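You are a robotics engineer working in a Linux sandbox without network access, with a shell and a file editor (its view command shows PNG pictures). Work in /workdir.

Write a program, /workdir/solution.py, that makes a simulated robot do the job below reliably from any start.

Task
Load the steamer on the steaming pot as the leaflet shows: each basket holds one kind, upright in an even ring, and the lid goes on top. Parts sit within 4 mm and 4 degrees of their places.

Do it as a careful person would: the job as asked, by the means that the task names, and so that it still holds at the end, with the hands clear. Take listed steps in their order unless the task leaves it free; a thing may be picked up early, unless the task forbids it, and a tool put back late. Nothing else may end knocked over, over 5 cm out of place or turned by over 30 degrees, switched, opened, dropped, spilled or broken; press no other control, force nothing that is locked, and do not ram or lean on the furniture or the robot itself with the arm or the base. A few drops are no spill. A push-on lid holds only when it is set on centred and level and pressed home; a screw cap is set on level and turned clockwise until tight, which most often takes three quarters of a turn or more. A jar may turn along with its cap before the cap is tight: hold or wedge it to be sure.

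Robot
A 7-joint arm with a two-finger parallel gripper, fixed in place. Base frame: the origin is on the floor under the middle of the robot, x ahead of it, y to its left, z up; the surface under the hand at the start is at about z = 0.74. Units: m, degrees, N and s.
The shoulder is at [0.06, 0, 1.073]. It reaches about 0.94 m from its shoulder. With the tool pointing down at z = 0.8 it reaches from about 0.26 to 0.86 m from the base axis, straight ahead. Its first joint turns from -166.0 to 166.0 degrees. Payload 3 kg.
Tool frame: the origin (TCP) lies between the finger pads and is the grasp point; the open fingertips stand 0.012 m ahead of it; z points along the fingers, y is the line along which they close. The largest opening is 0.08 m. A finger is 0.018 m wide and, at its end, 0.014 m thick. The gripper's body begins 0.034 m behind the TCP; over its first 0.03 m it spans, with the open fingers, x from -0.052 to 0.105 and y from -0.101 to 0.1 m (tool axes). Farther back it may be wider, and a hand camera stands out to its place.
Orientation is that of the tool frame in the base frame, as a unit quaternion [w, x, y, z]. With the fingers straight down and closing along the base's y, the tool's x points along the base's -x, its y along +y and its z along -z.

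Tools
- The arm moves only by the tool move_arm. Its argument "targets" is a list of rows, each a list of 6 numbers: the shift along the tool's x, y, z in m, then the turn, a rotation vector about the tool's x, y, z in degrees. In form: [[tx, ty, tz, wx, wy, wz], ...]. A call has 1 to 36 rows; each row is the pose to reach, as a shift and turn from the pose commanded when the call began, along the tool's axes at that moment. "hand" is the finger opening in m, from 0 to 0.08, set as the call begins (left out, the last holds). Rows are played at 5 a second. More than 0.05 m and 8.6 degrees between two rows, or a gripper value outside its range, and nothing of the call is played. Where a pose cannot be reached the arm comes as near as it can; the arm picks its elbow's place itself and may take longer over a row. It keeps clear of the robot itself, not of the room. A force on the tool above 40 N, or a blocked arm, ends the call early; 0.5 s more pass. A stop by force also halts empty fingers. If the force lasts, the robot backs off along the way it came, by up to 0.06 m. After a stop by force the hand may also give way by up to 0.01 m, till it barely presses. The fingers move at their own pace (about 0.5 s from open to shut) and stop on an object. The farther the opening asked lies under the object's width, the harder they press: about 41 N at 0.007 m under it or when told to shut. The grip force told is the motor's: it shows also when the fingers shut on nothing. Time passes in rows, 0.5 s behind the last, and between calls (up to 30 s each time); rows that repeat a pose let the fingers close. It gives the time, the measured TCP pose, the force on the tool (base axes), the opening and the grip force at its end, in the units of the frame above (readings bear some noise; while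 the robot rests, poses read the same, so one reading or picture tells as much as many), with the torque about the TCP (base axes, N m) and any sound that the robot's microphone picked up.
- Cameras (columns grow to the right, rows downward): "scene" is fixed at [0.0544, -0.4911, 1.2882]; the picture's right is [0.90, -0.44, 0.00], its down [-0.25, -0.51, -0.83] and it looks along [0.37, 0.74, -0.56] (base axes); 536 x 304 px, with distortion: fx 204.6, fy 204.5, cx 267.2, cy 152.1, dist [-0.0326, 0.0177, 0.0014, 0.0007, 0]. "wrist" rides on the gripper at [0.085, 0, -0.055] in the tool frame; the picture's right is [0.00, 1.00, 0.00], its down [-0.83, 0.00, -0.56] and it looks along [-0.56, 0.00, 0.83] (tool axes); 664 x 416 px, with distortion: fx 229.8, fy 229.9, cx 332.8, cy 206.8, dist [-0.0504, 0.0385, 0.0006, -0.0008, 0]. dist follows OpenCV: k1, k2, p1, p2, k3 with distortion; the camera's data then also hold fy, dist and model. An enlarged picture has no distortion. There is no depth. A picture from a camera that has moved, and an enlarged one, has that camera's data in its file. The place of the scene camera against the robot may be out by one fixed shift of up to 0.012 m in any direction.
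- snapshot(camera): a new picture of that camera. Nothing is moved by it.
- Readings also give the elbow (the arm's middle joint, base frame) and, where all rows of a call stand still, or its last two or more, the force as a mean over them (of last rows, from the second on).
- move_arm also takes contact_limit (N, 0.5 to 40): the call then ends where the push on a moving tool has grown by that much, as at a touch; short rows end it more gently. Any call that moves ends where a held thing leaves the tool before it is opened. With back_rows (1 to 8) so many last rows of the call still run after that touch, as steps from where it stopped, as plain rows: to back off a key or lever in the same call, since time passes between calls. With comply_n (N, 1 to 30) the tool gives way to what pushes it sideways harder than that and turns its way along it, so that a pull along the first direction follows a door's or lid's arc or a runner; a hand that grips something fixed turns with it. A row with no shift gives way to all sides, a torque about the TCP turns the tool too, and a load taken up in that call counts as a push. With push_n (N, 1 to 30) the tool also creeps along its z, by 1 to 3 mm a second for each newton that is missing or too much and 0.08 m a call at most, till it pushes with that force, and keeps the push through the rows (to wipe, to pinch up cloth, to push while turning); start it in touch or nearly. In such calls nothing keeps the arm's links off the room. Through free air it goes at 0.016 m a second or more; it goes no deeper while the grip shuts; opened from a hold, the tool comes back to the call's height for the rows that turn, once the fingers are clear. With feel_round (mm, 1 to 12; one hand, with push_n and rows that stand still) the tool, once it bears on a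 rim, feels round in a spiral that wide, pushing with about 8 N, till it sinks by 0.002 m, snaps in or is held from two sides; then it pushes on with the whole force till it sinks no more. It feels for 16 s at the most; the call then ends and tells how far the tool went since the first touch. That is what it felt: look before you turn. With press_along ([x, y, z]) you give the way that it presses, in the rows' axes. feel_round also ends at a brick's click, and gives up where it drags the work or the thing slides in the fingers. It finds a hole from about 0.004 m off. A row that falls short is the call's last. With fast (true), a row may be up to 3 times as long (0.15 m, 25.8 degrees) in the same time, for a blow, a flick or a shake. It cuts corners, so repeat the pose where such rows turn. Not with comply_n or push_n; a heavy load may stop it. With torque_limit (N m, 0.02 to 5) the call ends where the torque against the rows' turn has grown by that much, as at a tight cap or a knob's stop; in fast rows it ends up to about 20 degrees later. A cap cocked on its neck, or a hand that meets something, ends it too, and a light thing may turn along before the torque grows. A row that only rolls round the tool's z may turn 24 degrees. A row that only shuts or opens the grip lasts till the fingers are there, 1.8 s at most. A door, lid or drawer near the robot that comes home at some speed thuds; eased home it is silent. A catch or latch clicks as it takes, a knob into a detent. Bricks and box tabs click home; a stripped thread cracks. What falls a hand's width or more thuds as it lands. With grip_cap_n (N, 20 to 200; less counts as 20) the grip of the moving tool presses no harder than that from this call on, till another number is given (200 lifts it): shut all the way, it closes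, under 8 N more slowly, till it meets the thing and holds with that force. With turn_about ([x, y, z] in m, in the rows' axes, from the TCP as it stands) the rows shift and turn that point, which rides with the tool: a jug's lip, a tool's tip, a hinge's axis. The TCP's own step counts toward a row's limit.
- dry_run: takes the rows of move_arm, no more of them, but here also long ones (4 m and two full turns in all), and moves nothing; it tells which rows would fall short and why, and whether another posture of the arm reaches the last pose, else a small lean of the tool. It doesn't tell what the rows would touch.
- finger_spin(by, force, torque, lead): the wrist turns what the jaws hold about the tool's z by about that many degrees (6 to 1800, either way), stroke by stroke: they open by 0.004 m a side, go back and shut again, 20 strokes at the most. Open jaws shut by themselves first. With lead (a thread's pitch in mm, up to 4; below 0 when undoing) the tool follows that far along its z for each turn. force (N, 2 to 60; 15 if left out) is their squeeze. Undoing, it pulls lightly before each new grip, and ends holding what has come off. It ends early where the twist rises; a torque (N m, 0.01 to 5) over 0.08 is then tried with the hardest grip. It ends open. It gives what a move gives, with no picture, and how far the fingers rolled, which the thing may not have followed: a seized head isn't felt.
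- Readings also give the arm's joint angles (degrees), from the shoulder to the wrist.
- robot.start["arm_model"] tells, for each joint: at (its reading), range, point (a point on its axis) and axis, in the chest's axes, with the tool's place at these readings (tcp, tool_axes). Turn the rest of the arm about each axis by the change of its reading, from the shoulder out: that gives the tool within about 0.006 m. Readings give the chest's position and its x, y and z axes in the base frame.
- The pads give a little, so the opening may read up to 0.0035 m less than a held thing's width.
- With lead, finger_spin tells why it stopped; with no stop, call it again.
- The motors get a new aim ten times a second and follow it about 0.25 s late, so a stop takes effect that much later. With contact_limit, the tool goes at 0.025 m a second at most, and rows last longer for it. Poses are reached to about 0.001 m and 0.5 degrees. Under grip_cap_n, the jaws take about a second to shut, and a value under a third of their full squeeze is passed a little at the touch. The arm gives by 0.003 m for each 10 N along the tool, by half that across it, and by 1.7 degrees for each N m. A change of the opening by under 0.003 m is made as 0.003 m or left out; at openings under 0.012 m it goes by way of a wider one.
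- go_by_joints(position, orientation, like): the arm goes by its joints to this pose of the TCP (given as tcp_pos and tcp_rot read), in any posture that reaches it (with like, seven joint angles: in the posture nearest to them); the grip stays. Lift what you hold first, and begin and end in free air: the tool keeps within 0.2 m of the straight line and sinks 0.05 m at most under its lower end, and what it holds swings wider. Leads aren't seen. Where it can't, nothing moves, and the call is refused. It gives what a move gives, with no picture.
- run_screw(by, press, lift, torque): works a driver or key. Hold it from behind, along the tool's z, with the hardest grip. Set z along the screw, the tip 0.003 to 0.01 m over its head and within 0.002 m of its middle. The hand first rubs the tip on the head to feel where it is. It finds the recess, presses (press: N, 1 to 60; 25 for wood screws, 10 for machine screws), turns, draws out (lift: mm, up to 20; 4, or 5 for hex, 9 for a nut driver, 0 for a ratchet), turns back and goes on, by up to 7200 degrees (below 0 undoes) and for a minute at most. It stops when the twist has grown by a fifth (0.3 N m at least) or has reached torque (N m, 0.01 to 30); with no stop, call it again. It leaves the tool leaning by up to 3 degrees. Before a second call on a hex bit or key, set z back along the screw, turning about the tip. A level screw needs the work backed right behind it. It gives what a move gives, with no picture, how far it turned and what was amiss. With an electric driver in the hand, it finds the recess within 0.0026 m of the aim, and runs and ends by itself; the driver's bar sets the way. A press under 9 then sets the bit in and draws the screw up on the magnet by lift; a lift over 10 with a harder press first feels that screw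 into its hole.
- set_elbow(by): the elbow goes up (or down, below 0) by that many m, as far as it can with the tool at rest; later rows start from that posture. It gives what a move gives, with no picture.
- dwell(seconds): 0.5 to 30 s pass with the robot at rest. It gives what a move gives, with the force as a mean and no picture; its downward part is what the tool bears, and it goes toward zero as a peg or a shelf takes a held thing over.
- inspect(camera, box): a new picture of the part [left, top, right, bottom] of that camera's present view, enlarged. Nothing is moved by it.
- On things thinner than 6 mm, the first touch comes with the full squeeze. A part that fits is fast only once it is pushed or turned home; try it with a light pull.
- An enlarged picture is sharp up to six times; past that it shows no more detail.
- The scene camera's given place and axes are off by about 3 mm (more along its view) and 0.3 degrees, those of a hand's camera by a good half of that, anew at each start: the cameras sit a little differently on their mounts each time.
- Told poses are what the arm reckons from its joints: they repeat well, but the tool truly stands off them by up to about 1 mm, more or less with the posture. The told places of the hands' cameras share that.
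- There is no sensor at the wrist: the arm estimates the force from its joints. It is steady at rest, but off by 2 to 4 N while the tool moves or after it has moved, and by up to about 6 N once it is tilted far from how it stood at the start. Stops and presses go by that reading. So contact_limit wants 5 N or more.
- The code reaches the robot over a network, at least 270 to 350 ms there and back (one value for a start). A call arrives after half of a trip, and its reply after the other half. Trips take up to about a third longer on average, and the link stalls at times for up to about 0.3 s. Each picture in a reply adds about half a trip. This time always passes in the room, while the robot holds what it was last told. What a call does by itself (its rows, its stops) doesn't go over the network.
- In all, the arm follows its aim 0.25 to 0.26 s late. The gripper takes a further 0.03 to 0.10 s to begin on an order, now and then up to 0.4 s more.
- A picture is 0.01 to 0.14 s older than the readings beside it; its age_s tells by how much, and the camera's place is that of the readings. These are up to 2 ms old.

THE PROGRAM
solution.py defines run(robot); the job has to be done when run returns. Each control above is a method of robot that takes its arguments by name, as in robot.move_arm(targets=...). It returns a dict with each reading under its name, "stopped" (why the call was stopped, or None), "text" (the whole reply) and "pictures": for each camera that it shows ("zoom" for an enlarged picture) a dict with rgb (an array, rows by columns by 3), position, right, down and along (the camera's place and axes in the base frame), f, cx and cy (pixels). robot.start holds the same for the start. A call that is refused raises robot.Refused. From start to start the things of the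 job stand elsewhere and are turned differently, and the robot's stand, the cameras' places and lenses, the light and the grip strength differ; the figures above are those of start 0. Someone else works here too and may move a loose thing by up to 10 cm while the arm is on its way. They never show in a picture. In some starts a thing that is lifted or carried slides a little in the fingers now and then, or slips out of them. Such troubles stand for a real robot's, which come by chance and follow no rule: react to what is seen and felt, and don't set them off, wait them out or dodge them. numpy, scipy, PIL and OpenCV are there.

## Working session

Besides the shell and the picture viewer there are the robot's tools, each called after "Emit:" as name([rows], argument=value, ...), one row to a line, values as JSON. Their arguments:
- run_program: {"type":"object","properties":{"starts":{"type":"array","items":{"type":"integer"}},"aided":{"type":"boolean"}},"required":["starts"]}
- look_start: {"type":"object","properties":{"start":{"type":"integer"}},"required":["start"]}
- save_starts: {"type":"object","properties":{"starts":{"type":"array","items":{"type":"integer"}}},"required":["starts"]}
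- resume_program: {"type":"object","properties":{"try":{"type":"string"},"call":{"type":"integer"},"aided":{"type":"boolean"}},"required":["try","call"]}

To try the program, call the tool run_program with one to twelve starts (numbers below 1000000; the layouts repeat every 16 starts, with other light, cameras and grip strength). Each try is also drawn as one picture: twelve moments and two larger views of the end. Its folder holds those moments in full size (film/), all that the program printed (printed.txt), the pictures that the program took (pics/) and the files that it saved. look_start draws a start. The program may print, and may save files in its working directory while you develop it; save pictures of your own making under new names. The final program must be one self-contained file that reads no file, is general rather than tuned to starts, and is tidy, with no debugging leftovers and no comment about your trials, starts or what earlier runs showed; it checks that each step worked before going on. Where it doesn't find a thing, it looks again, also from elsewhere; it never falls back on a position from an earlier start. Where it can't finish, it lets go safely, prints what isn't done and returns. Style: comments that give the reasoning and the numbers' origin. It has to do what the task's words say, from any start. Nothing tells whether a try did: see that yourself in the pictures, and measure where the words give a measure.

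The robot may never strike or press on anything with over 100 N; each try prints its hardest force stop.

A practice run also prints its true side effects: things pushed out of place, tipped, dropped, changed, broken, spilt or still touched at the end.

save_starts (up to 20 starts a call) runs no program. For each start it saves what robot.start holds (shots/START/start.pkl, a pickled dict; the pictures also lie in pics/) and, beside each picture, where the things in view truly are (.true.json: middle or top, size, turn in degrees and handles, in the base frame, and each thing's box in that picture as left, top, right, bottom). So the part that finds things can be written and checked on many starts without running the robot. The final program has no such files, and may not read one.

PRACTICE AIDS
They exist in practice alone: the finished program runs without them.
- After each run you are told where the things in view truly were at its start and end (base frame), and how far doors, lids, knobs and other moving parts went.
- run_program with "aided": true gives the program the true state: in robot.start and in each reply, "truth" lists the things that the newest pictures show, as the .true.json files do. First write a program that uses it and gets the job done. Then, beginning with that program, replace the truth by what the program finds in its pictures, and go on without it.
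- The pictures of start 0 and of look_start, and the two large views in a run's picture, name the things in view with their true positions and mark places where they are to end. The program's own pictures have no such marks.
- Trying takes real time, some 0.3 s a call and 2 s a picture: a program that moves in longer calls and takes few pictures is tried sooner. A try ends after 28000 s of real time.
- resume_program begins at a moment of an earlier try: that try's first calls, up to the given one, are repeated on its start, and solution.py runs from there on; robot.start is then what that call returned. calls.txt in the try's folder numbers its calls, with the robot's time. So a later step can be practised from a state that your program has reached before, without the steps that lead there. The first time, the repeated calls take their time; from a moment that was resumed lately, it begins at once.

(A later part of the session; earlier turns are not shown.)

```bash
cd /workdir && cat src/p1_head.py src/p2_arm.py
```

```text
"""Load the bamboo steamer on the steaming pot as its leaflet shows.

The leaflet's steps: a basket on the pot, 4 white buns, a basket, 4 green dumplings, a basket,
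5 yellow dumplings, the lid.

All parts are solids of revolution, so one method measures them all: edges in the wrist camera's
pictures are planes that touch the part, and the part's pose is fitted to these planes.  Each part
is measured before it is gripped, again in the hand just above its place, and again once it is
let go; what does not sit right is taken up and set again.

Lengths are in m and angles in degrees.  A tool pose is [x, y, z, yaw, pitch, roll]: all angles
zero is fingers down with the camera on the -x side, and a positive pitch raises the camera.
"""
import contextlib
import copy
import itertools
from collections import Counter
from dataclasses import dataclass, replace
from functools import lru_cache, partial

import cv2
import numpy as np
from scipy.optimize import differential_evolution, linear_sum_assignment
from scipy.spatial.transform import Rotation
from scipy.stats import qmc

MM = 0.001
UP = np.array([0.0, 0.0, 1.0])


class Setback(Exception):
    """A step did not work out; the job looks again and goes on from what it then sees."""


class Unavailable(Setback):
    """A part is not where it was, or the empty hand cannot get at it; another one may do."""


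# ---------------------------------------------------------------------------------------------
# The parts
# ---------------------------------------------------------------------------------------------

@dataclass(frozen=True)
class Colour:
    """A material's (log red/green, log blue/green), which runs along a line as the light varies."""
    start: tuple
    end: tuple
    spread: float
    darkest: float = 0.0    # least log brightness; it tells neutral things from black ones

    def likeness(self, seen):
        """From 0 to 1, for samples of (log brightness, log red/green, log blue/green)."""
        line = np.subtract(self.end, self.start)
        off = seen[..., 1:] - self.start
        off = off - np.clip(off @ line / (line @ line), 0, 1)[..., None] * line
        like = 1 / (1 + ((off ** 2).sum(axis=-1) / self.spread ** 2) ** 2)
        return np.nan_to_num(like * np.clip((seen[..., 0] - self.darkest) / 0.3, 0, 1))


# Colours as the wrist camera shows them once its cast is taken out against the blue table top.
TABLE_HUE = (-0.19, 0.18)
TABLE = Colour((-0.15, 0.14), (-0.28, 0.27), 0.06)
SLATE = Colour((-0.02, 0.04), (-0.07, 0.09), 0.05)
STEEL = Colour((-0.02, 0.05), (0.05, 0.0), 0.08, darkest=4.0)
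DOUGH = Colour((-0.02, 0.02), (0.08, -0.12), 0.08, darkest=3.3)
BAMBOO = Colour((0.14, -0.26), (0.36, -0.60), 0.10)
FILLING = Colour((0.14, -0.52), (0.32, -0.33), 0.10)


@dataclass(frozen=True, eq=False)
class Kind:
    """Shape and colour of a part, which is a solid of revolution about its axis."""
    name: str
    colour: Colour
    radius: float
    height: float
    solid: np.ndarray       # rings (inner and outer radius, bottom, top) that the hand must avoid
    outline: tuple = ()     # a dumpling's convex pieces, as (radius, height) nodes
    rims: tuple = ()        # circles (radius, height, +1 for an outer edge or -1 for an inner one)
    waist: float = 0.0      # height at which a dumpling is best held
    tipping: float = 0.0    # tilt from which a dumpling still rights itself, by its outline
    lying: float = 0.0      # tilt at which it comes to rest otherwise


def mm(*rows):
    return np.array(rows, float) * MM


# Sizes are measured on enlarged pictures of the parts.  A bun is held where it is widest; an open
# dumpling, whose wall is straight, so high up that the pads take its frill as well.
BUN = (mm((15.6, 0), (19.4, 3.2), (21, 8.3), (20.1, 15.4), (17.2, 20.5), (11.6, 25.7), (5.7, 28.6)),
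       mm((5.6, 29), (4, 32)))
WHITE = Kind("white bun", DOUGH, 21 * MM, 32 * MM, mm((0, 21, 0, 21), (0, 13, 0, 32)),
             outline=BUN, waist=11 * MM, tipping=68, lying=135)
GREEN = Kind("green dumpling", Colour((-0.29, -0.55), (-0.24, -0.90), 0.15), 19 * MM, 29 * MM,
             WHITE.solid * 19 / 21, outline=tuple(piece * 19 / 21 for piece in BUN),
             waist=10.5 * MM, tipping=68, lying=135)
YELLOW = Kind("yellow dumpling", Colour((0.15, -0.70), (0.26, -1.35), 0.10), 15.5 * MM, 31 * MM,
              mm((0, 15.5, 0, 31)),
              outline=(mm((12.3, 0), (15.1, 4), (15.6, 12.5), (15.1, 17.7), (13.8, 23)),
                       mm((14, 22.8), (15.6, 27.9), (0, 31))),
              waist=18 * MM, tipping=32, lying=90)
POT = Kind("pot", STEEL, 82 * MM, 60 * MM, mm((0, 76, 0, 60), (0, 82, 54, 60)),
           rims=((81.6 * MM, 59.5 * MM, 1),))
BASKET = Kind("basket", BAMBOO, 79 * MM, 56 * MM, mm((73, 79, 0, 56), (0, 79, 0, 12)),
              rims=((72.8 * MM, 56 * MM, -1), (79 * MM, 56 * MM, 1)))
LID = Kind("lid", BAMBOO, 81 * MM, 58 * MM, mm((0, 81, 0, 26), (0, 55, 0, 34), (0, 14, 0, 58)),
           rims=((80 * MM, 22 * MM, 1),))
DUMPLINGS = (WHITE, GREEN, YELLOW)

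FOOT_DEPTH = 8 * MM         # the foot ring of a basket or the lid sinks this far into its seat
BASKET_FLOOR = 12 * MM      # top of the slats over the basket's foot
BASKET_INNER = 73 * MM
SLAT_PITCH = 14 * MM
HANDLE_HEIGHT = 42 * MM
HANDLE_HALF_LENGTH = 22 * MM
SLATE_THICKNESS = 10 * MM
TABLE_HEIGHT = 0.74         # as told; the pot's rim gives the exact figure
SQUARE = 0.25               # sine of the 15 degrees within which pads meet a dumpling square
LEVEL = 2.0                 # with its foot ring on the rim of its seat, a part leans by 3 or more
UPRIGHT = 12.0              # a dumpling on level ground either stands or leans far more than this

# From the leaflet's drawings, scaled by the basket's width: the slats run along the pot's handle
# bars, and piece i of n stands 41 mm from the middle, (i + 1/2) / n of a turn from the slats.
LAYERS = ((WHITE, 4), (GREEN, 4), (YELLOW, 5))
RING_RADIUS = 41 * MM


@dataclass(eq=False)
class Thing:
    """A part and where it is: the middle of its underside, its axis and its slats' direction."""
    kind: Kind
    foot: np.ndarray
    axis: np.ndarray
    turn: float = 0.0
    score: float = 1.0      # how plainly it showed in the survey

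    def at(self, height):
        return self.foot + height * self.axis

    @property
    def middle(self):
        return self.at(0.45 * self.kind.height)

    @property
    def grip_point(self):
        """A dumpling's waist; one that lies on its side is gripped nearer its middle."""
        return self.at(self.kind.waist if self.tilt < 60 else self.kind.height / 2.4)

    @property
    def tilt(self):
        return angle_between(self.axis, UP)

    def extent(self, direction):
        """How far a dumpling reaches from its foot along a unit direction."""
        return support(np.vstack(self.kind.outline), direction @ self.axis)

    def width(self, direction):
        """A dumpling's width between pads that close along that direction.  If they meet it
        nearly square to its axis, they turn it square."""
        if abs(direction @ self.axis) < SQUARE:
            return 2 * self.kind.radius
        return self.extent(direction) + self.extent(-direction)

    @property
    def lowest(self):
        return self.foot[2] - self.extent(-UP)

    def circle(self, radius, height, count):
        """Points of a circle about the axis, and the outward direction at each."""
        first, second = across(self.axis)
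        outward = heading(np.arange(count) * 360 / count)[:, :2] @ [first, second]
        return self.at(height) + radius * outward, outward

    def nudged(self, change):
        """The same part, shifted by three numbers and tipped about its middle by two more."""
        first, second = across(self.axis)
        axis = unit(self.axis + change[3] * first + change[4] * second)
        foot = self.middle + change[:3] - 0.45 * self.kind.height * axis
        return replace(self, axis=axis, foot=foot)

    def distance(self, points):
        """How far points lie from the part; below zero inside it."""
        height = (points - self.foot) @ self.axis
        radius = np.linalg.norm(points - self.foot - height[..., None] * self.axis, axis=-1)
        return np.min([beyond(np.maximum(radius - outer, inner - radius if inner else -1),
                              np.maximum(height - top, bottom - height))
                       for inner, outer, bottom, top in self.kind.solid], axis=0)

    def hull(self, margin=0.0):
        """Points round the part's outside."""
        return np.vstack([self.circle(outer + margin, height, 24)[0]
                          for _, outer, bottom, top in self.kind.solid
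                          for height in (bottom, top + margin)])

    def convex_pieces(self):
        """Hulls that fill the part; a basket counts as 36 lengths of wall."""
        if self.kind is not BASKET:
            return [self.hull()]
        corners = np.array([self.circle(radius, height, 36)[0] for height in (0, BASKET.height)
                            for radius in (BASKET_INNER, BASKET.radius)])
        return [corners[:, [i - 1, i]].reshape(-1, 3) for i in range(36)]

    def moved(self, shift=0.0, rotation=np.eye(3)):
        """The same part after the rigid motion p -> rotation p + shift."""
        return replace(self, foot=rotation @ self.foot + shift, axis=rotation @ self.axis)


# ---------------------------------------------------------------------------------------------
# Geometry
# ---------------------------------------------------------------------------------------------

DOWN = np.diag([-1.0, 1.0, -1.0])
SHOULDER = np.array([0.06, 0.0, 1.073])


def unit(v):
    return v / np.linalg.norm(v, axis=-1, keepdims=True)


def heading(degrees):
    """Level unit vector(s) at that angle from the base's x."""
    a = np.radians(degrees)
    return np.stack([np.cos(a), np.sin(a), np.zeros_like(a)], axis=-1)


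def bearing(v):
    return np.degrees(np.arctan2(v[1], v[0]))


def azimuth(point):
    return bearing(point[:3] - SHOULDER)


def wrap(degrees, period=360.0):
    return (degrees + period / 2) % period - period / 2


def apart(a, b):
    """Level distance between two points."""
    return float(np.hypot(a[0] - b[0], a[1] - b[1]))


def angle_between(a, b):
    return float(np.degrees(np.arccos(np.clip(a @ b, -1.0, 1.0))))


def across(axis):
    """Two unit vectors at right angles to the axis and to each other."""
    first = unit(np.cross(axis, np.eye(3)[np.argmin(np.abs(axis))]))
    return first, np.cross(axis, first)


def beyond(*excesses):
    """Distance from a box, given how far a point lies past it along each of its axes."""
    return (np.sqrt(sum(np.maximum(excess, 0) ** 2 for excess in excesses))
            + np.minimum(np.max(excesses, axis=0), 0))


def support(outline, cosine):
    """Reach of a convex solid of revolution along directions with that cosine to its axis."""
    cosine = np.asarray(cosine)[..., None]
    sine = np.sqrt(np.maximum(1.0 - cosine ** 2, 0.0))
    return (outline[:, 0] * sine + outline[:, 1] * cosine).max(axis=-1)


def axes_of(pose):
    """Tool axes (as columns) of one pose or of an array of poses."""
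    return Rotation.from_euler("ZYX", np.asarray(pose)[..., 3:], degrees=True).as_matrix() @ DOWN


def make_pose(position, yaw, pitch=0.0, roll=0.0):
    return np.array([*position, yaw, pitch, roll], float)


def pose_from(position, axes, near_yaw):
    yaw, pitch, roll = Rotation.from_matrix(axes @ DOWN).as_euler("ZYX", degrees=True)
    return make_pose(position, near_yaw + wrap(yaw - near_yaw), pitch, roll)


def shifted(pose, shift):
    return pose + np.r_[shift, 0.0, 0.0, 0.0]


def backed(pose, distance):
    return shifted(pose, -distance * axes_of(pose)[:, 2])


def into_tool(thing, pose):
    axes = axes_of(pose)
    return replace(thing.moved(-axes.T @ pose[:3], axes.T), turn=thing.turn - pose[3])


def out_of_tool(thing, pose):
    return replace(thing.moved(pose[:3], axes_of(pose)), turn=thing.turn + pose[3])


def leeway(x, y, z, axes=np.eye(3)):
    """Three spans, given in mm, as vectors along these axes."""
    return mm(x, y, z)[:, None] * axes.T


def spread_points(count, dimensions):
    """Evenly scattered points in the cube from -1 to 1, the first of them its middle."""
    points = 2 * qmc.Halton(dimensions, scramble=False).random(count) - 1
    points[0] = 0.0
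    return points


def search(score, centre, spans, count=600, rounds=4):
    """The best of ever narrower scatters about a centre; score takes all trials at once."""
    centre, spans = np.array(centre, float), np.array(spans, float)
    scatter = spread_points(count, len(centre))
    for _ in range(rounds):
        trials = centre + spans * scatter
        centre = trials[np.argmax(score(trials))]
        spans = spans * min(0.5, 3 * count ** (-1 / len(centre)))
    return centre


def least_squares(residuals, start, scale, rounds=12):
    """Gauss-Newton with Cauchy weights, so that stray edges count for little.

    residuals(x) gives the measured misfits (softened beyond scale) and the prior ones (not
    softened, in units of their spread).  Gives the best x and its cost.
    """
    def both(x):
        measured, prior = residuals(x)
        return np.r_[measured / scale, prior], len(measured)

    def cost(r, n):
        return np.log1p(r[:n] ** 2).sum() + (r[n:] ** 2).sum()

    x = np.array(start, float)
    r, n = both(x)
    for _ in range(rounds):
        weight = np.r_[1 / (1 + r[:n] ** 2), np.ones(len(r) - n)]
        slope = np.stack([(both(x + 1e-5 * e)[0] - r) / 1e-5 for e in np.eye(len(x))], axis=1)
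        normal = slope.T @ (weight[:, None] * slope)
        step = -np.linalg.solve(normal + 1e-4 * np.diag(np.diag(normal)) + 1e-6 * np.eye(len(x)),
                                slope.T @ (weight * r))
        for share in (1.5, 1.0, 0.4, 0.1):
            trial = both(x + share * step)[0]
            if cost(trial, n) < cost(r, n):
                break
        gain = cost(r, n) - cost(trial, n)
        if gain > 0:
            x, r = x + share * step, trial
        if gain < 0.01:
            break
    return x, cost(r, n)


# ---------------------------------------------------------------------------------------------
# The arm
# ---------------------------------------------------------------------------------------------

# Joint 7 lets the tool's yaw run from 111 degrees under the arm's azimuth to 217 over it; the
# elbow's swing uses up to 20 of these.
YAW_RANGE = (-92.0, 198.0)
# The wrist's middle lies 0.207 m behind the TCP and 0.088 m toward the elbow.  Its distance from
# the shoulder runs from 0.20 m (arm folded) to 0.719 m (arm stretched).
WRIST_BACK, WRIST_SIDE = 0.207, 0.088
WRIST_REACH = (0.215, 0.712)
# The forearm bulges to one side of the wrist.  Balls of 55 mm radius fill it: each lies so far
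# along joint 6's axis, and so far toward the elbow.
FOREARM = mm((0, 0), (45, 0), (85, 0), (80, 55), (75, 110), (50, 165), (0, 220), (0, 280))
FOREARM_RADIUS = 55 * MM


def yaws_at(position, yaw, period=360.0):
    """The values of that yaw, give or take whole periods, that joint 7 allows at a position."""
    first = azimuth(position) + YAW_RANGE[0]
    return np.arange(first + (yaw - first) % period, azimuth(position) + YAW_RANGE[1], period)


def block(x, y, z, spacing):
    """Points over the faces of a box with these ranges, all in mm."""
    sides = [np.linspace(low, high, int(np.ceil((high - low) / spacing)) + 1)
             for low, high in (x, y, z)]
    points = np.stack(np.meshgrid(*sides), axis=-1).reshape(-1, 3)
    outermost = (points == points.min(axis=0)) | (points == points.max(axis=0))
    return points[outermost.any(axis=1)] * MM


def hand_pieces(opening):
    """Points over the hand in tool axes, from the task's figures and from pictures of it."""
    tip = block((-9.5, 9.5), (0, 14), (-5, 12), 7)
    root = block((-10.5, 10.5), (0, 14), (-35, -5), 7)
    root[:, 1] += np.interp(root[:, 2], mm(-21, -5), mm(12, 0))     # it bends outward
    fingers = [(piece + [0, opening / 2, 0]) * [1, side, 1]
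               for piece in (tip, root) for side in (-1, 1)]
    neck = np.vstack([Thing(POT, np.zeros(3), UP).circle(50 * MM, z, 12)[0]
                      for z in mm(-110, -140, -170, -200, -230, -260)])
    return [*fingers, block((-21, 21), (-103, 103), (-100, -35), 14),
            block((-53, -25), (-25, 25), (-90, -35), 14),
            block((25, 112), (-20, 20), (-85, -42), 14), neck]


@lru_cache(maxsize=64)
def hand_points(opening):
    return np.vstack(hand_pieces(opening))


def subdivide(poses, step, turn):
    """Poses along the straight legs between the given ones, without the first."""
    path = []
    for a, b in zip(poses, poses[1:]):
        change = np.abs(b - a)
        count = max(np.linalg.norm(change[:3]) / step, change[3:].sum() / turn)
        count = int(np.ceil(count - 1e-6))
        path += [a + (b - a) * (i + 1) / count for i in range(count)]
    return path


class Arm:
    """Moves the tool along poses and knows which poses the joints allow."""

    def __init__(self, robot):
        self.robot = robot
        self.model = {key: np.array(value) for key, value in robot.start["arm_model"].items()}
        self.chest = np.array(robot.start["chest position"])
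        self.note(robot.start, 0.0)

    def note(self, reading, near_yaw=None):
        """Keep a reading.  Moves are reckoned from the measured pose, so errors do not add up."""
        w, x, y, z = reading["tcp_rot"]
        self.pose = pose_from(reading["tcp_pos"], Rotation.from_quat([x, y, z, w]).as_matrix(),
                              self.pose[3] if near_yaw is None else near_yaw)
        self.reading, self.opening = reading, reading["finger_gap"]

    @property
    def squeeze(self):
        """The force on what is between the fingers.  Fingers shut on nothing press too, but a
        basket's wall keeps them 5 mm apart."""
        return self.reading["grip_force"] if self.opening > 2.5 * MM else 0.0

    def follow(self, poses, step=0.035, **options):
        """Go through the poses, by that step in each row.  Gives why a call stopped, or None."""
        path = subdivide([self.pose, *poses], step, 7.0) or [self.pose]
        alarms = 0
        while path:
            # 22 rows of 7 degrees keep each row's rotation vector short of the wrap at 180.
            rows, start = np.array(path[:22]), self.pose
            axes = axes_of(start)
            turns = Rotation.from_matrix(axes.T @ axes_of(rows)).as_rotvec(degrees=True)
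            targets = np.c_[(rows[:, :3] - start[:3]) @ axes, turns]
            self.note(self.robot.move_arm(targets=targets.tolist(), **options))
            # Poses are reached to 1 mm and 0.5 degrees, and a long way adds up to 1 per cent.
            errors = np.linalg.norm((rows - self.pose) / [MM, MM, MM, 0.5, 0.5, 0.5], axis=1)
            stopped = self.reading["stopped"]
            if stopped and "left the tool" in stopped and self.opening > 2.5 * MM and alarms < 5:
                # A soft thing that gives in the grip raises this alarm too; the caller checks.
                alarms += 1
                path = subdivide([self.pose, *path[errors.argmin():]], step, 7.0) or [self.pose]
            elif stopped or errors[-1] > 4 + 10 * np.linalg.norm(targets[-1, :3]) + len(rows) / 10:
                return stopped or "it fell short"
            else:
                path = path[len(rows):]
        return None

    def swing(self, pose):
        """Go to a pose in free air by the joints, which also brings the elbow back up."""
        x, y, z, w = Rotation.from_matrix(axes_of(pose)).as_quat()
        self.note(self.robot.go_by_joints(position=pose[:3].tolist(), orientation=[w, x, y, z],
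                                          like=self.joints_for(pose).tolist()), pose[3])
        if self.reading["stopped"]:
            raise Setback(f"the arm stopped: {self.reading['stopped']}")

    def hand(self, opening):
        self.note(self.robot.move_arm(targets=[[0.0] * 6], hand=float(min(opening, 0.08))))

    def settle(self):
        self.note(self.robot.dwell(seconds=0.5))

    def feel(self):
        """A light grip's force to about 0.15 N: a single reading is twice as far off.  The motor's
        brief peaks, which say nothing of the grip, count as none."""
        forces = []
        for _ in range(4):
            self.settle()
            forces.append(self.squeeze if self.squeeze < 4 else 0.0)
        return np.mean(forces)

    @property
    def turned_over(self):
        """Near the base the arm may turn its wrist over, where its joints soon reach their ends."""
        return abs(self.reading["joint angles"][4]) > 100

    def raise_elbow(self):
        """Turns about the base leave the elbow swung out; bring it back up before work."""
        if abs(self.reading["joint angles"][2]) > 22:
            self.note(self.robot.set_elbow(by=0.1))

    def forward(self, joints):
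        """TCP, tool axes, and each joint's point and axis, at these joint angles."""
        model = self.model
        turns = Rotation.from_rotvec(model["axis"] * (joints - model["at"])[:, None],
                                     degrees=True).as_matrix()
        rotation, shift = np.eye(3), self.chest
        points, axes = [], []
        for turn, point, axis in zip(turns, model["point"], model["axis"]):
            points.append(rotation @ point + shift)
            axes.append(rotation @ axis)
            rotation = rotation @ turn
            shift = points[-1] - rotation @ point
        return (rotation @ model["tcp"] + shift, rotation @ model["tool_axes"].T,
                np.array(points), np.array(axes))

    def joints_for(self, pose):
        """Joint angles with the elbow up that bring the tool to that pose, or as near as can be."""
        goal = axes_of(pose)
        facing = azimuth(pose[:3] - WRIST_BACK * goal[:, 2])
        joints = np.array([facing, 15.0, 0.0, 120.0, 0.0, 45.0, facing - pose[3]])
        mobility = np.array([1.0, 1.0, 0.15, 1.0, 1.0, 1.0, 1.0])     # the elbow swings last
        for _ in range(25):
            tcp, axes, points, joint_axes = self.forward(joints)
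            error = np.r_[pose[:3] - tcp, 0.3 * Rotation.from_matrix(goal @ axes.T).as_rotvec()]
            if np.abs(error).max() < 0.5 * MM:
                break
            slope = np.vstack([np.cross(joint_axes, tcp - points).T, 0.3 * joint_axes.T]) * mobility
            step = mobility * (slope.T @ np.linalg.solve(slope @ slope.T + 2e-4 * np.eye(6), error))
            joints = joints + np.degrees(step) * min(1.0, 0.5 / np.abs(step).max())
        return joints

    def posture(self, pose):
        """The middles of balls that fill the forearm at a pose, or None if it is out of reach."""
        if stretch(pose) > WRIST_REACH[1]:
            return None
        joints, limits = self.joints_for(pose), self.model["range"]
        tcp, tool, points, axes = self.forward(joints)
        free = np.minimum(joints - limits[:, 0], limits[:, 1] - joints)
        if not (np.linalg.norm(tcp - pose[:3]) < 1 * MM
                and WRIST_REACH[0] < np.linalg.norm(points[5] - SHOULDER) < WRIST_REACH[1]
                and free[3] > 1.5 and np.delete(free, 3).min() > 8 and abs(joints[4]) < 110):
            return None
        balls = points[5] + FOREARM @ [axes[5], unit(points[3] - points[5])]
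        # The arm picks its elbow's place itself, which turns the wrist about the tool a little.
        swings = Rotation.from_rotvec(np.outer([-20, 0, 20], tool[:, 2]), degrees=True).as_matrix()
        return tcp + ((balls - tcp) @ swings).reshape(-1, 3)


def stretch(pose):
    """How far the wrist's middle has to be from the shoulder."""
    finger, back = axes_of(pose)[:, 2], backed(pose, WRIST_BACK)[:3] - SHOULDER
    return np.linalg.norm(back - WRIST_SIDE * unit(back - (back @ finger) * finger))


def within_reach(pose):
    """The pose, shifted toward or away from the base just enough for an easy reach."""
    outward = heading(azimuth(pose))
    finger = axes_of(pose)[:, 2]
    sideways = unit(outward - (outward @ finger) * finger)
    wrist = pose[:3] - WRIST_BACK * finger - WRIST_SIDE * sideways
    rise, out = wrist[2] - SHOULDER[2], (wrist - SHOULDER) @ outward
    # However high the wrist is, it stays 0.22 m out, so that the hand clears the upper arm.
    nearest = max(np.sqrt(max((WRIST_REACH[0] + 0.03) ** 2 - rise ** 2, 0.0)), 0.22)
    farthest = np.sqrt(max((WRIST_REACH[1] - 0.015) ** 2 - rise ** 2, 0.0))
    return shifted(pose, outward * (np.clip(out, nearest, farthest) - out))
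```

```bash
cd /workdir && sed -n 1,15p src/p5_job.py && sed -n 105,245p src/p5_job.py && sed -n 400,854p src/p5_job.py
```

```text
# ---------------------------------------------------------------------------------------------
# Moving among the things, and looking at them
# ---------------------------------------------------------------------------------------------

# The hand comes and goes straight along its fingers for this far.  That also lifts what it holds
# over any part that someone may have put in the way.
APPROACH = 0.065
HOVER = 0.03                # a basket or the lid is measured this far over its seat
CREDIBLE = 0.4              # share of a part's edges that must suit a pose; a true one has 0.6 to 1
CHANCE = 0.25               # well over the 0.1 that stray edges reach where no rim is
LIGHT_GRIP = 0.6            # the least force that carries a dumpling safely
STIFFNESS = 0.7 / MM        # how the grip force grows as the pads sink into one
SURVEY_HEIGHT = 1.12        # of the TCP: a hand's width over the leaflet and the finished steamer


        for picture in pictures:
            picture.colours -= change


class Worker:
    """The arm, its camera and what it knows of the table."""

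    def __init__(self, robot):
        self.arm = Arm(robot)
        self.camera = Camera(self.arm)
        self.scene = Scene()
        self.held = None        # the part in the hand, in tool axes
        self.source = None      # the pose at which it was taken
        self.slips = Counter()  # how often each kind has slipped out of the fingers
        self.surveys = 0
        self.overview = []      # the last survey's pictures
        self.false_alarms = []  # places where a close look did not find what the survey showed

    # -- planning ------------------------------------------------------------------------------

    def room(self, poses, points, without=None):
        """The least room of points that ride with the tool.  The ground's height is known far
        better than the places of things, so a millimetre over it counts as four."""
        poses = np.atleast_2d(poses)
        points = poses[:, None, :3] + points @ axes_of(poses).transpose(0, 2, 1)
        return min(self.scene.room(points, without).min(),
                   4 * self.scene.above_ground(points).min())

    def arm_fits(self, pose):
        """Whether the joints allow a pose with the forearm clear of everything."""
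        balls = self.arm.posture(pose)
        return balls is not None and self.scene.room(balls).min() > FOREARM_RADIUS + 12 * MM

    def cheapest(self, options, trouble):
        """Of (cost, pose, ...) options, the best once the slow trouble(pose, ...) is added."""
        best, lowest = None, np.inf
        for cost, *option in sorted(options, key=lambda option: option[0]):
            if cost >= lowest:
                break
            cost += trouble(*option)
            if cost < lowest:
                best, lowest = option, cost
        return best

    def tightness(self, pose, points, without=None, least=3 * MM, plenty=15 * MM):
        """What speaks against working at a pose: 0 with plenty of room, 3 with the least."""
        way = way_in(pose)
        room = self.room(pose, points, without)
        if room >= least:
            room = self.room(way, points, without)
        if room < least or not (self.arm_fits(way[0]) and self.arm_fits(way[-1])):
            return np.inf
        return 3 * max(plenty - room, 0) / (plenty - least)

    def turning(self, yaw):
        """A small cost, so that the wrist does not turn more than it has to."""
        return abs(yaw - self.arm.pose[3]) / 300

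    def still_held(self):
        """A dumpling's light grip can read as none, so then the camera has the last word."""
        pressing = self.arm.squeeze > 0.4       # empty fingers read up to 0.3 N
        if pressing or self.held.kind not in DUMPLINGS:
            return pressing
        piece = out_of_tool(self.held, self.arm.pose)
        core = piece.circle(0.4 * piece.kind.radius, piece.kind.waist, 12)[0]
        return piece.kind.colour.likeness(self.camera.zoom(piece).sample(core)).mean() > 0.2

    def move(self, *poses, **options):
        """A move that has to arrive, and with the held part."""
        why = self.arm.follow(poses, **options)
        if self.held and not self.still_held():
            kind, self.held = self.held.kind, None
            self.slips[kind] += 1
            self.arm.hand(max(self.arm.opening + 8 * MM, 0.02))
            raise Setback(f"the {kind.name} slipped out of the fingers")
        if why:
            raise Setback(f"the arm stopped: {why}")

    def riding_points(self):
        """Points over the hand and what it holds."""
        points = hand_points(self.arm.opening)
        return np.vstack([points, self.held.hull()]) if self.held else points

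    def swing_up(self):
        """Get out of a cramped posture by the joints, on the way up that has the most room."""
        arm, points = self.arm, self.riding_points()

        def room(goal):
            way = np.linspace(arm.reading["joint angles"], arm.joints_for(goal), 16)[1:]
            return self.room([pose_from(*arm.forward(joints)[:2], 0.0) for joints in way], points)

        goals = [overhead(azimuth(arm.pose) + angle, radius, yaw) for angle in (0, -25, 25)
                 for radius in (0.5, 0.35) for yaw in (0, 60, -60, 120, 180)]
        for goal in sorted(goals, key=room, reverse=True) if self.scene.clutter else goals:
            with contextlib.suppress(arm.robot.Refused):
                return arm.swing(goal)
        raise Setback("the arm finds no way up")

    def route_to(self, goal):
        """The first clear way to a pose in free air, or None."""
        start, points = self.arm.pose, self.riding_points()
        needed = min(0.02, 0.8 * self.room([start, goal], points))
        for route in routes(start, goal):
            path = subdivide([start, *route], 0.015, 8.0) or [goal]
            if self.room(path, points) >= needed and all(map(self.arm_fits, path[1:])):
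                return route
        return None

    def unwind(self):
        """Level the hand as low down as there is room for it; that mostly turns the wrist back."""
        pose, points = self.arm.pose, self.riding_points()
        needed = min(0.02, 0.8 * self.room(pose, points))
        for height in np.arange(pose[2] + 0.05, SURVEY_HEIGHT, 0.03):
            level = within_reach(make_pose([*pose[:2], height], pose[3]))
            if self.room(subdivide([pose, level], 0.015, 8.0), points) >= needed:
                self.arm.follow([level])
                return

    def rise(self):
        """Take the hand up to where it clears everything; straight up, if no way is known."""
        pose = self.arm.pose
        way = subdivide([pose, make_pose([*pose[:2], SURVEY_HEIGHT], pose[3])], 0.05, 45)
        way = [within_reach(step) for step in way]
        if way and self.scene.clutter:
            way = self.route_to(way[-1]) or way
        if self.arm.follow(way) or self.arm.turned_over:
            self.swing_up()

    def travel(self, goal):
        """Go to a pose in free air; where no way is clear from here, begin anew from above."""
        if self.arm.turned_over:
            self.unwind()
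        route = None if self.arm.turned_over else self.route_to(goal)
        if not route:
            self.rise()
            route = self.route_to(goal)
        if not route:
            raise Setback("there is no clear way for the hand")
        self.move(*route)
        self.arm.raise_elbow()

        if agreed <= CREDIBLE:
            raise self.unavailable(thing, "is not where it was")
        return pictures

    def confirm(self, thing):
        """A last look on the way in: someone may have moved the thing since it was measured."""
        if thing.kind not in DUMPLINGS:
            picture = self.camera.zoom(thing)
            if self.held:
                picture = picture.without([out_of_tool(self.held, picture.pose).hull(3 * MM)])
            found, agreed = find_round([picture], thing, leeway(4, 4, 2), 1)
        elif self.scene.share_seen(self.camera.eye(self.arm.pose), thing) > 0.6:
            found, agreed = fit_dumpling(self.scene.singled_out([self.camera.zoom(thing)], thing),
                                         thing, near(thing, leeway(1, 1, 0.5), 2))
        else:
            return
        if agreed < CREDIBLE or apart(found.middle, thing.middle) > 4 * MM:
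            raise Setback(f"the {thing.kind.name} is not where it was")

    def look_at_held(self):
        """See where the part now lies in the hand.  One picture tells little along its line of
        sight, so the part is taken to lie as it was gripped unless the picture says otherwise."""
        pictures = [self.camera.zoom(out_of_tool(self.held, self.arm.pose))]
        pose, axes = self.arm.pose, axes_of(self.arm.pose)
        guess = out_of_tool(self.held, pose)
        if guess.kind is BASKET:
            # Closing on the curved wall swivels a basket about the grip; its slats show how far.
            swivel = wrap(slat_direction(pictures, guess)[0] - guess.turn, 180)
            guess = out_of_tool(self.held, pose + [0, 0, 0, swivel, 0, 0])
        if guess.kind in DUMPLINGS:
            pictures = self.scene.singled_out(pictures, guess)
            found, agreed = fit_dumpling(pictures, guess,
                                         near(guess, leeway(0.1, 0.1, 0.3, axes), 1))
        else:
            found, agreed = find_round(pictures, guess, leeway(1.5, 1, 4, axes), 2.5)
        if agreed < 0.7:
            slid = leeway(3, 1, 14, axes)
            if guess.kind in DUMPLINGS:
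                other, better = fit_dumpling(pictures, centred(pictures, guess, slid),
                                             near(guess, slid / 4, 1))
            else:
                other, better = find_round(pictures, guess, slid, 10)
            if better > agreed + 0.15:
                found, agreed = other, better
        if agreed < CREDIBLE:
            raise Setback(f"the {guess.kind.name} does not show in the hand")
        if found.kind is BASKET:
            found.turn = slat_direction(pictures, found)[0]
        self.held = into_tool(found, pose)
        return found

    # -- gripping ------------------------------------------------------------------------------

    def close_on(self, thing):
        """Shut the jaws on a basket or the lid, but close them on a dumpling by feel."""
        arm, kind = self.arm, thing.kind
        opening = arm.opening
        if kind in DUMPLINGS:
            # Food keeps a dent from 7 N on, and the jaws press with 20 N once they are held back
            # by 1 mm.  So each stroke ends only a little deeper than the last, till the grip just
            # carries.  A poor hold, or a kind that has slipped before, gets up to twice as much.
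            doubts = self.slips[kind] + 2 * (not squarely(thing, arm.pose))
            needed = LIGHT_GRIP * min(1 + doubts / 4, 2)
            width, depth = thing.width(axes_of(arm.pose)[:, 1]), 0.7 * MM
            while depth < 7 * MM:
                arm.hand(width - depth + 4 * MM)        # the jaws make no stroke under 3 mm
                arm.hand(width - depth)
                lacking = needed - arm.feel()
                if lacking < 0:
                    return
                depth += max((lacking + 0.1) / STIFFNESS, 0.4 * MM)
        else:
            arm.hand(0.0)
            arm.settle()
            if arm.squeeze > LIGHT_GRIP:
                return
        arm.hand(opening)
        raise Setback(f"the fingers missed the {kind.name}")

    def take(self, thing, grip, opening):
        """Come in along the fingers, looking again on the way, close on the thing and lift it."""
        arm = self.arm
        arm.hand(opening)
        self.travel(backed(grip, APPROACH))
        self.confirm(thing)
        self.move(grip, step=0.01, contact_limit=10)
        self.confirm(thing)
        self.close_on(thing)
        self.held, self.source = into_tool(thing, arm.pose), arm.pose
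        if thing.kind in DUMPLINGS:     # closing centres it between the pads
            self.held.foot[1] -= self.held.middle[1]
        self.scene.remove(thing)
        self.move(backed(arm.pose, APPROACH), step=0.015)

    def let_go(self, pose, opening):
        """Lower the hand to a pose, open it and leave.  Gives the part as it was left."""
        self.move(backed(pose, 0.012), step=0.01, contact_limit=10)
        # A touch in the last stretch is the part meeting what it is to stand on.
        self.arm.follow([pose], step=0.004, contact_limit=8)
        thing, self.held = out_of_tool(self.held, self.arm.pose), None
        self.arm.hand(opening)
        self.move(backed(self.arm.pose, APPROACH), step=0.015)
        return thing


# ---------------------------------------------------------------------------------------------
# The job
# ---------------------------------------------------------------------------------------------

# With its fingers at the table, the hand can pitch from -25 (camera down) to 45 degrees, and a
# few millimetres higher up to 55.
PITCHES = np.arange(-25, 56, 5.0)
WALL_GRIP = (75.7 * MM, 41 * MM)    # middle of a basket's wall, 15 mm under its rim
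KNOB_GRIP = 49 * MM                 # the fingertips stay 3 mm over the lid's dome
# Of the 4 mm and 4 degrees allowed, 1.5 are kept for the error of measuring.  A tighter limit
# would do harm: gripping a basket anew swivels it, and it drags those under it along.
SEAT_SLACK, TURN_SLACK = 2.5 * MM, 2.5
RING_SLACK = 2.3 * MM               # half of the basket's own error comes on top


def misplacement(piece, places):
    """How far a dumpling is from each place.  A degree of tilt counts as a mm, and heights are
    measured to 3 mm."""
    off = piece.foot - places
    return (np.linalg.norm(off[:, :2], axis=1) + np.maximum(np.abs(off[:, 2]) - 3 * MM, 0)
            + piece.tilt * MM)


def awkwardness(piece):
    """What speaks against letting a dumpling, given in tool axes, go at each of PITCHES.  Within
    its tipping angle it rights itself; beyond that it is best laid on its side."""
    kind = piece.kind
    upward = axes_of(PITCHES[:, None] * [0, 0, 0, 0, 1, 0])[:, 2]
    tilts = np.degrees(np.arccos(np.clip(upward @ piece.axis, -1, 1)))
    return np.abs(PITCHES) / 40 + np.where(tilts < kind.tipping, 7 * (tilts / kind.tipping) ** 2,
                                           15 + np.abs(tilts - kind.lying) / 12)


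class Job(Worker):
    """The leaflet's steps."""

    # -- dumplings -----------------------------------------------------------------------------

    def plan_grip(self, piece, pitches=PITCHES):
        """The best (pose, opening) at which to take a dumpling so that it can be stood upright."""
        options = []
        for yaw, pitch in itertools.product(yaws_at(piece.foot, bearing(piece.axis), 10), pitches):
            pose = make_pose(piece.grip_point, yaw, pitch)
            side = axes_of(pose)[:, 1]
            # Pads that do not meet it square hold it poorly; that serves only to get it clear.
< truncated lines 307-321 >
..., 12 mm ahead),
        and open so wide that one finger sweeps it in from beside the middle."""
        def grip(choice):
            pose, hold = make_pose(piece.grip_point, *choice[:3]), choice[3:] * MM
            axes = axes_of(pose)
            opening = round(piece.width(axes[:, 1]) + 2 * abs(hold[1]) + 6 * MM, 3)
            return shifted(pose, -axes @ hold), opening

        def drawback(choice):
            """In mm of room: 6 are enough, and a poorer hold is worth a fraction of one."""
            pose, opening = grip(choice)
            room = min(self.room(way_in(pose), hand_points(opening), piece), 6 * MM,
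                       WRIST_REACH[1] + 3 * MM - stretch(pose), 0.083 - opening)
            if room < 0 or not self.arm_fits(pose):
                room = min(room, 0) - 10 * MM
            return (np.linalg.norm((choice[3:] - [0, 0, 6]) * [0.2, 0.04, 0.2])
                    + 4 * abs(axes_of(pose)[:, 1] @ piece.axis) - room / MM)

        options = []
        yaws = azimuth(piece.foot) + np.linspace(*YAW_RANGE, 5)
        for sector in zip(yaws, yaws[1:]):
            bounds = [sector, (-35, 60), (-20, 20), (-11, 11), (-20, 20), (3, 15)]
            best = differential_evolution(drawback, bounds, maxiter=50, popsize=8, seed=0,
                                          polish=False)
            options.append((best.fun, *grip(best.x)))
        return self.cheapest(options, lambda pose, opening: self.tightness(
            pose, hand_points(opening), piece, least=1.5 * MM))

    def take_dumpling(self, piece):
        pictures = self.measure(piece)
        if piece in self.scene.loose:
            self.scene.note_neighbours(piece, pictures)
        plan = self.plan_grip(piece) or self.plan_tight_grip(piece)
        if not plan:
            raise self.unavailable(piece, "leaves the hand no room")
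        self.take(piece, *plan)

    def release_pose(self, spot, yaw, pitch, drop):
        """The pose that holds the dumpling's middle over a spot, its lowest point that far up."""
        piece = out_of_tool(self.held, make_pose(np.zeros(3), yaw, pitch))
        return make_pose(spot + drop * UP - [*piece.middle[:2], piece.lowest], yaw, pitch)

    def set_aside(self):
        """Put the held dumpling on a free spot, as nearly upright as the hand can turn it."""
        opening = self.arm.opening + 16 * MM
        points, costs, options = hand_points(opening), awkwardness(self.held), []
        best_pitches = np.argsort(costs)[:7]
        for spot, against in self.scene.free_spots(self.arm.pose[:3]):
            for yaw, k in itertools.product(yaws_at(spot, azimuth(spot), 30), best_pitches):
                pose = self.release_pose(spot, yaw, PITCHES[k], 0.0)
                options += [(costs[k] + against + self.turning(yaw) + drop / (4 * MM),
                             shifted(pose, drop * UP), spot) for drop in mm(1.5, 4, 7, 10)]

        def trouble(pose, spot):
            piece, cost = out_of_tool(self.held, pose), self.tightness(pose, points)
            if piece.tilt < piece.kind.tipping or cost == np.inf:
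                return cost
            # To stand it up from there, the hand will have to lean right over toward its top.
            return cost + min([10] + [
                self.tightness(make_pose(spot + 0.02 * UP, yaw, pitch), points)
                for turn, pitch in ((180, -25), (0, 45))
                for yaw in yaws_at(spot, bearing(piece.axis) + turn)])

        plan = self.cheapest(options, trouble)
        if not plan:
            raise Setback(f"there is no free spot for a {self.held.kind.name}")
        self.travel(backed(plan[0], APPROACH))
        piece = self.let_go(plan[0], opening)
        self.scene.loose.append(piece)
        return piece

    def set_in_basket(self, place):
        """Stand the held dumpling on its place, with the fingers along the ring."""
        kind = self.held.kind
        opening = 2 * kind.radius + 4 * MM
        pitch = min(PITCHES, key=lambda pitch: out_of_tool(self.held, make_pose(UP, 0, pitch)).tilt)
        outward = bearing(place - self.scene.stack[-1].foot)
        options = [(self.turning(yaw), self.release_pose(place, yaw, pitch, 1 * MM))
                   for yaw in yaws_at(place, outward, 10)]
        points = hand_points(opening)
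        plan = self.cheapest(options, partial(self.tightness, points=points, least=0.0,
                                              plenty=6 * MM))
        if not plan:
            return False
        self.travel(backed(plan[0], APPROACH))
        self.confirm(self.scene.stack[-1])
        if self.look_at_held().tilt > UPRIGHT:
            return False
        pose = self.release_pose(place, *plan[0][3:5], 1 * MM)
        self.scene.loaded.append(self.let_go(pose, opening))
        return True

    def bring(self, piece, place):
        """Bring a dumpling to its place; one that cannot be gripped from above, upright, is first
        stood on a free spot and gripped anew."""
        for _ in range(5):
            self.take_dumpling(piece)
            if squarely(piece, self.source) and self.set_in_basket(place):
                return
            piece = self.set_aside()
        raise Setback(f"a {piece.kind.name} will not stand up")

    def candidates(self, kind, count=None):
        """The likeliest loose parts of a kind, no more of them than there can be."""
        return self.likeliest(thing for thing in self.scene.loose if thing.kind is kind)[:count]

    def supply(self, kind):
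        """The dumplings of a kind on the table, then any that fell into a spare basket."""
        yield from self.candidates(kind)
        for basket in self.candidates(BASKET, len(LAYERS) + 1 - len(self.scene.stack)):
            fallen = dumplings_in(basket, kind, self.measure(basket))
            self.scene.loose += fallen
            yield from fallen

    def fetch(self, kind, place):
        """Bring the first dumpling of a kind that the hand can get at to a place."""
        for piece in self.supply(kind):
            with contextlib.suppress(Unavailable):
                return self.bring(piece, place)
        raise Setback(f"no {kind.name} is to be had")

    def clear_round_pot(self):
        """Move away the dumplings that the hand could not get at beside the growing steamer."""
        scene, built = self.scene, self.scene.stack
        pot = built[0]
        for baskets, (kind, count) in list(enumerate(LAYERS, 1))[len(built) - 1:]:
            for piece in self.candidates(kind, count):
                scene.stack = [pot] + [Thing(BASKET, pot.at(POT.height + i * BASKET.height), UP)
                                       for i in range(baskets)]
                hemmed = apart(piece.foot, pot.foot) < 0.15 or (
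                    apart(piece.foot, pot.foot) < 0.32 and not self.plan_grip(piece, [0.0]))
                scene.stack = built
                if hemmed:
                    self.take_dumpling(piece)
                    self.set_aside()

    def look_into_basket(self, kind, count):
        """Measure the top basket's dumplings; gives its places, and how far each is from each."""
        scene, pot, basket = self.scene, self.scene.stack[0], self.scene.stack[-1]
        pictures = self.measure(basket)
        # Laid halfway between the basket's pose and the pot's, the ring is true to both.  They
        # differ by no more than the foot ring's play of 2 mm, unless the pot has been nudged.
        middle = basket.at(BASKET_FLOOR) + np.clip((pot.foot - basket.foot) / 2, -MM, MM) * (1 - UP)
        places = middle + RING_RADIUS * heading(
            (basket.turn + pot.turn) / 2 + (np.arange(count) + 0.5) * 360 / count)
        scene.loaded = dumplings_in(basket, kind, pictures)
        doubtful = [piece for piece in scene.loaded if self.fit_lying(pictures, piece) < 0.5
                    or misplacement(piece, places).min() > RING_SLACK]
        for piece in doubtful:
            if self.fit_lying(self.two_views(piece), piece) <= CREDIBLE:
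                scene.remove(piece)
        errors = [misplacement(piece, places) for piece in scene.loaded]
        return places, np.reshape(errors, (-1, count))

    def fill(self, kind, count):
        """Load the top basket, looking after each dumpling whether all stand on their places."""
        scene, corrections = self.scene, 0
        for _ in range(count + 6):
            places, errors = self.look_into_basket(kind, count)
            pairs = sorted(zip(*linear_sum_assignment(errors)), key=lambda pair: -errors[pair])
            # A ring that keeps needing help is given a little more slack.
            if pairs and errors[pairs[0]] > RING_SLACK * (1 if corrections < 2 else 1.3):
                corrections += 1
                self.bring(scene.loaded[pairs[0][0]], places[pairs[0][1]])
            elif len(pairs) == count:
                return
            else:
                self.fetch(kind, places[min(set(range(count)) - {place for _, place in pairs})])
        raise Setback(f"the ring of {kind.name}s is not even")

    # -- baskets and lid -----------------------------------------------------------------------

    def seat(self, kind):
        """Where the next part belongs: on the pot's axis, as far as the part under it lets it."""
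        pot, top = self.scene.stack[0], self.scene.stack[-1]
        foot = top.at(top.kind.height - FOOT_DEPTH)
        foot[:2] += np.clip(pot.foot[:2] - foot[:2], -0.8 * MM, 0.8 * MM)
        return Thing(kind, foot, UP, pot.turn)

    def seating_pose(self, part, pose, seat, turn):
        """The pose of the tool after the motion that turns the part by that much about the
        vertical, levels it and puts it on its seat."""
        rotation = (Rotation.from_rotvec(turn * UP, degrees=True)
                    * Rotation.from_rotvec(np.cross(part.axis, UP))).as_matrix()
        return pose_from(seat.foot + rotation @ (pose[:3] - part.foot), rotation @ axes_of(pose),
                         pose[3] + turn)

    def move_onto(self, part, seat):
        """Carry a basket by its wall, or the lid by its knob, and set it on its seat."""
        basket = part.kind is BASKET
        opening = 0.03 if basket else 0.05
        points, options = hand_points(opening), []
        lean = Rotation.from_rotvec(np.cross(UP, part.axis)).as_matrix()
        # A basket's slats suit at every half turn; the lid has no turn of its own.
        turn, period = (seat.turn - part.turn, 180) if basket else (0.0, 30)
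        for yaw, side in itertools.product(yaws_at(part.foot, 0, 10), (-1, 1) if basket else (0,)):
            axes = lean @ axes_of(make_pose(UP, yaw))
            grip = pose_from(part.at(WALL_GRIP[1] if basket else KNOB_GRIP)
                             + side * WALL_GRIP[0] * axes[:, 1], axes, yaw)
            for end in yaws_at(seat.foot, yaw + turn, period):
                options.append((self.turning(yaw) + abs(end - yaw) / 200, grip,
                                self.seating_pose(part, grip, seat, end - yaw)))
        plan = self.cheapest(options, lambda *poses: sum(
            self.tightness(pose, points, part, plenty=0.025) for pose in poses))
        if not plan:
            raise Setback(f"the hand has no room at the {part.kind.name}")
        self.take(part, plan[0], opening)
        hover = backed(plan[1], HOVER)
        # With the part held 2 cm aside, the camera sees past it to the rim that it is to sit on.
        self.travel(shifted(hover, -0.02 * axes_of(hover)[:, 0]))
        self.confirm(self.scene.stack[-1])
        self.move(hover)
        part = self.look_at_held()
        turn = wrap(seat.turn - part.turn, 180) if basket else 0.0
        pose = self.seating_pose(part, self.arm.pose, seat, turn)
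        self.move(shifted(pose, 0.02 * UP))
        part = self.let_go(pose, opening)
        self.scene.loose.append(part)
        return part

    def add_to_stack(self, kind):
        """Set the next basket or the lid on the steamer, again if need be, till it sits true."""
        scene = self.scene
        seat = self.seat(kind)
        left = len(LAYERS) + 1 - len(scene.stack) if kind is BASKET else 1
        spare = self.candidates(kind, left)
        # If one is missing from the table, it was left on the steamer when something went wrong.
        if len(spare) < left:
            spare = [self.seek(seat.moved(FOOT_DEPTH / 2 * UP), leeway(70, 70, 6), 5)]
            scene.loose += spare
        else:
            self.clear_round_pot()
        part = min(spare, key=lambda thing: apart(thing.foot, seat.foot))
        for _ in range(5):
            pictures = self.measure(part)
            if kind is BASKET:
                part.turn = slat_direction(pictures, part)[0]
            skew = wrap(part.turn - seat.turn, 180) if kind is BASKET else 0.0
            if (apart(part.foot, seat.foot) < SEAT_SLACK and abs(skew) < TURN_SLACK
                    and abs(part.foot[2] - seat.foot[2]) < 2.5 * MM and part.tilt < LEVEL):
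                part.turn = seat.turn + skew
                scene.remove(part)
                scene.stack.append(part)
                scene.loaded = []
                return
            part = self.move_onto(part, seat)
        raise Setback(f"the {kind.name} will not sit true")

    # -- the whole -----------------------------------------------------------------------------

    def free_hand(self):
        """Draw back and put down what the hand holds: on a free spot, or else where it was."""
        arm = self.arm
        arm.follow([within_reach(backed(arm.pose, HOVER))], step=0.015)
        small = self.held and self.held.kind in DUMPLINGS
        if small:
            with contextlib.suppress(Setback):
                self.set_aside()
        if self.held:
            self.travel(backed(self.source, APPROACH))
            self.let_go(self.source, arm.opening + (8 if small else 25) * MM)

    def steps(self):
        for number, (kind, count) in enumerate(LAYERS, 1):
            yield f"basket {number}", partial(self.add_to_stack, BASKET)
            yield f"the ring of {count} {kind.name}s", partial(self.fill, kind, count)
        yield "the lid", partial(self.add_to_stack, LID)


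def run(robot):
    job = Job(robot)
    steps = list(job.steps())
    setbacks, surveyed = 0, False
    while steps and setbacks < 16:
        try:
            if not surveyed:
                if setbacks:
                    job.free_hand()
                job.survey()
                surveyed = True
            steps[0][1]()
            steps.pop(0)
        except (Setback, robot.Refused) as why:
            print(f"At {steps[0][0]}: {why}; looking again.")
            setbacks, surveyed = setbacks + 1, False
    if steps:
        with contextlib.suppress(Setback, robot.Refused):
            job.free_hand()
        print("Not done: " + ", ".join(name for name, _ in steps) + ".")
    else:
        print("The steamer is loaded.")
```

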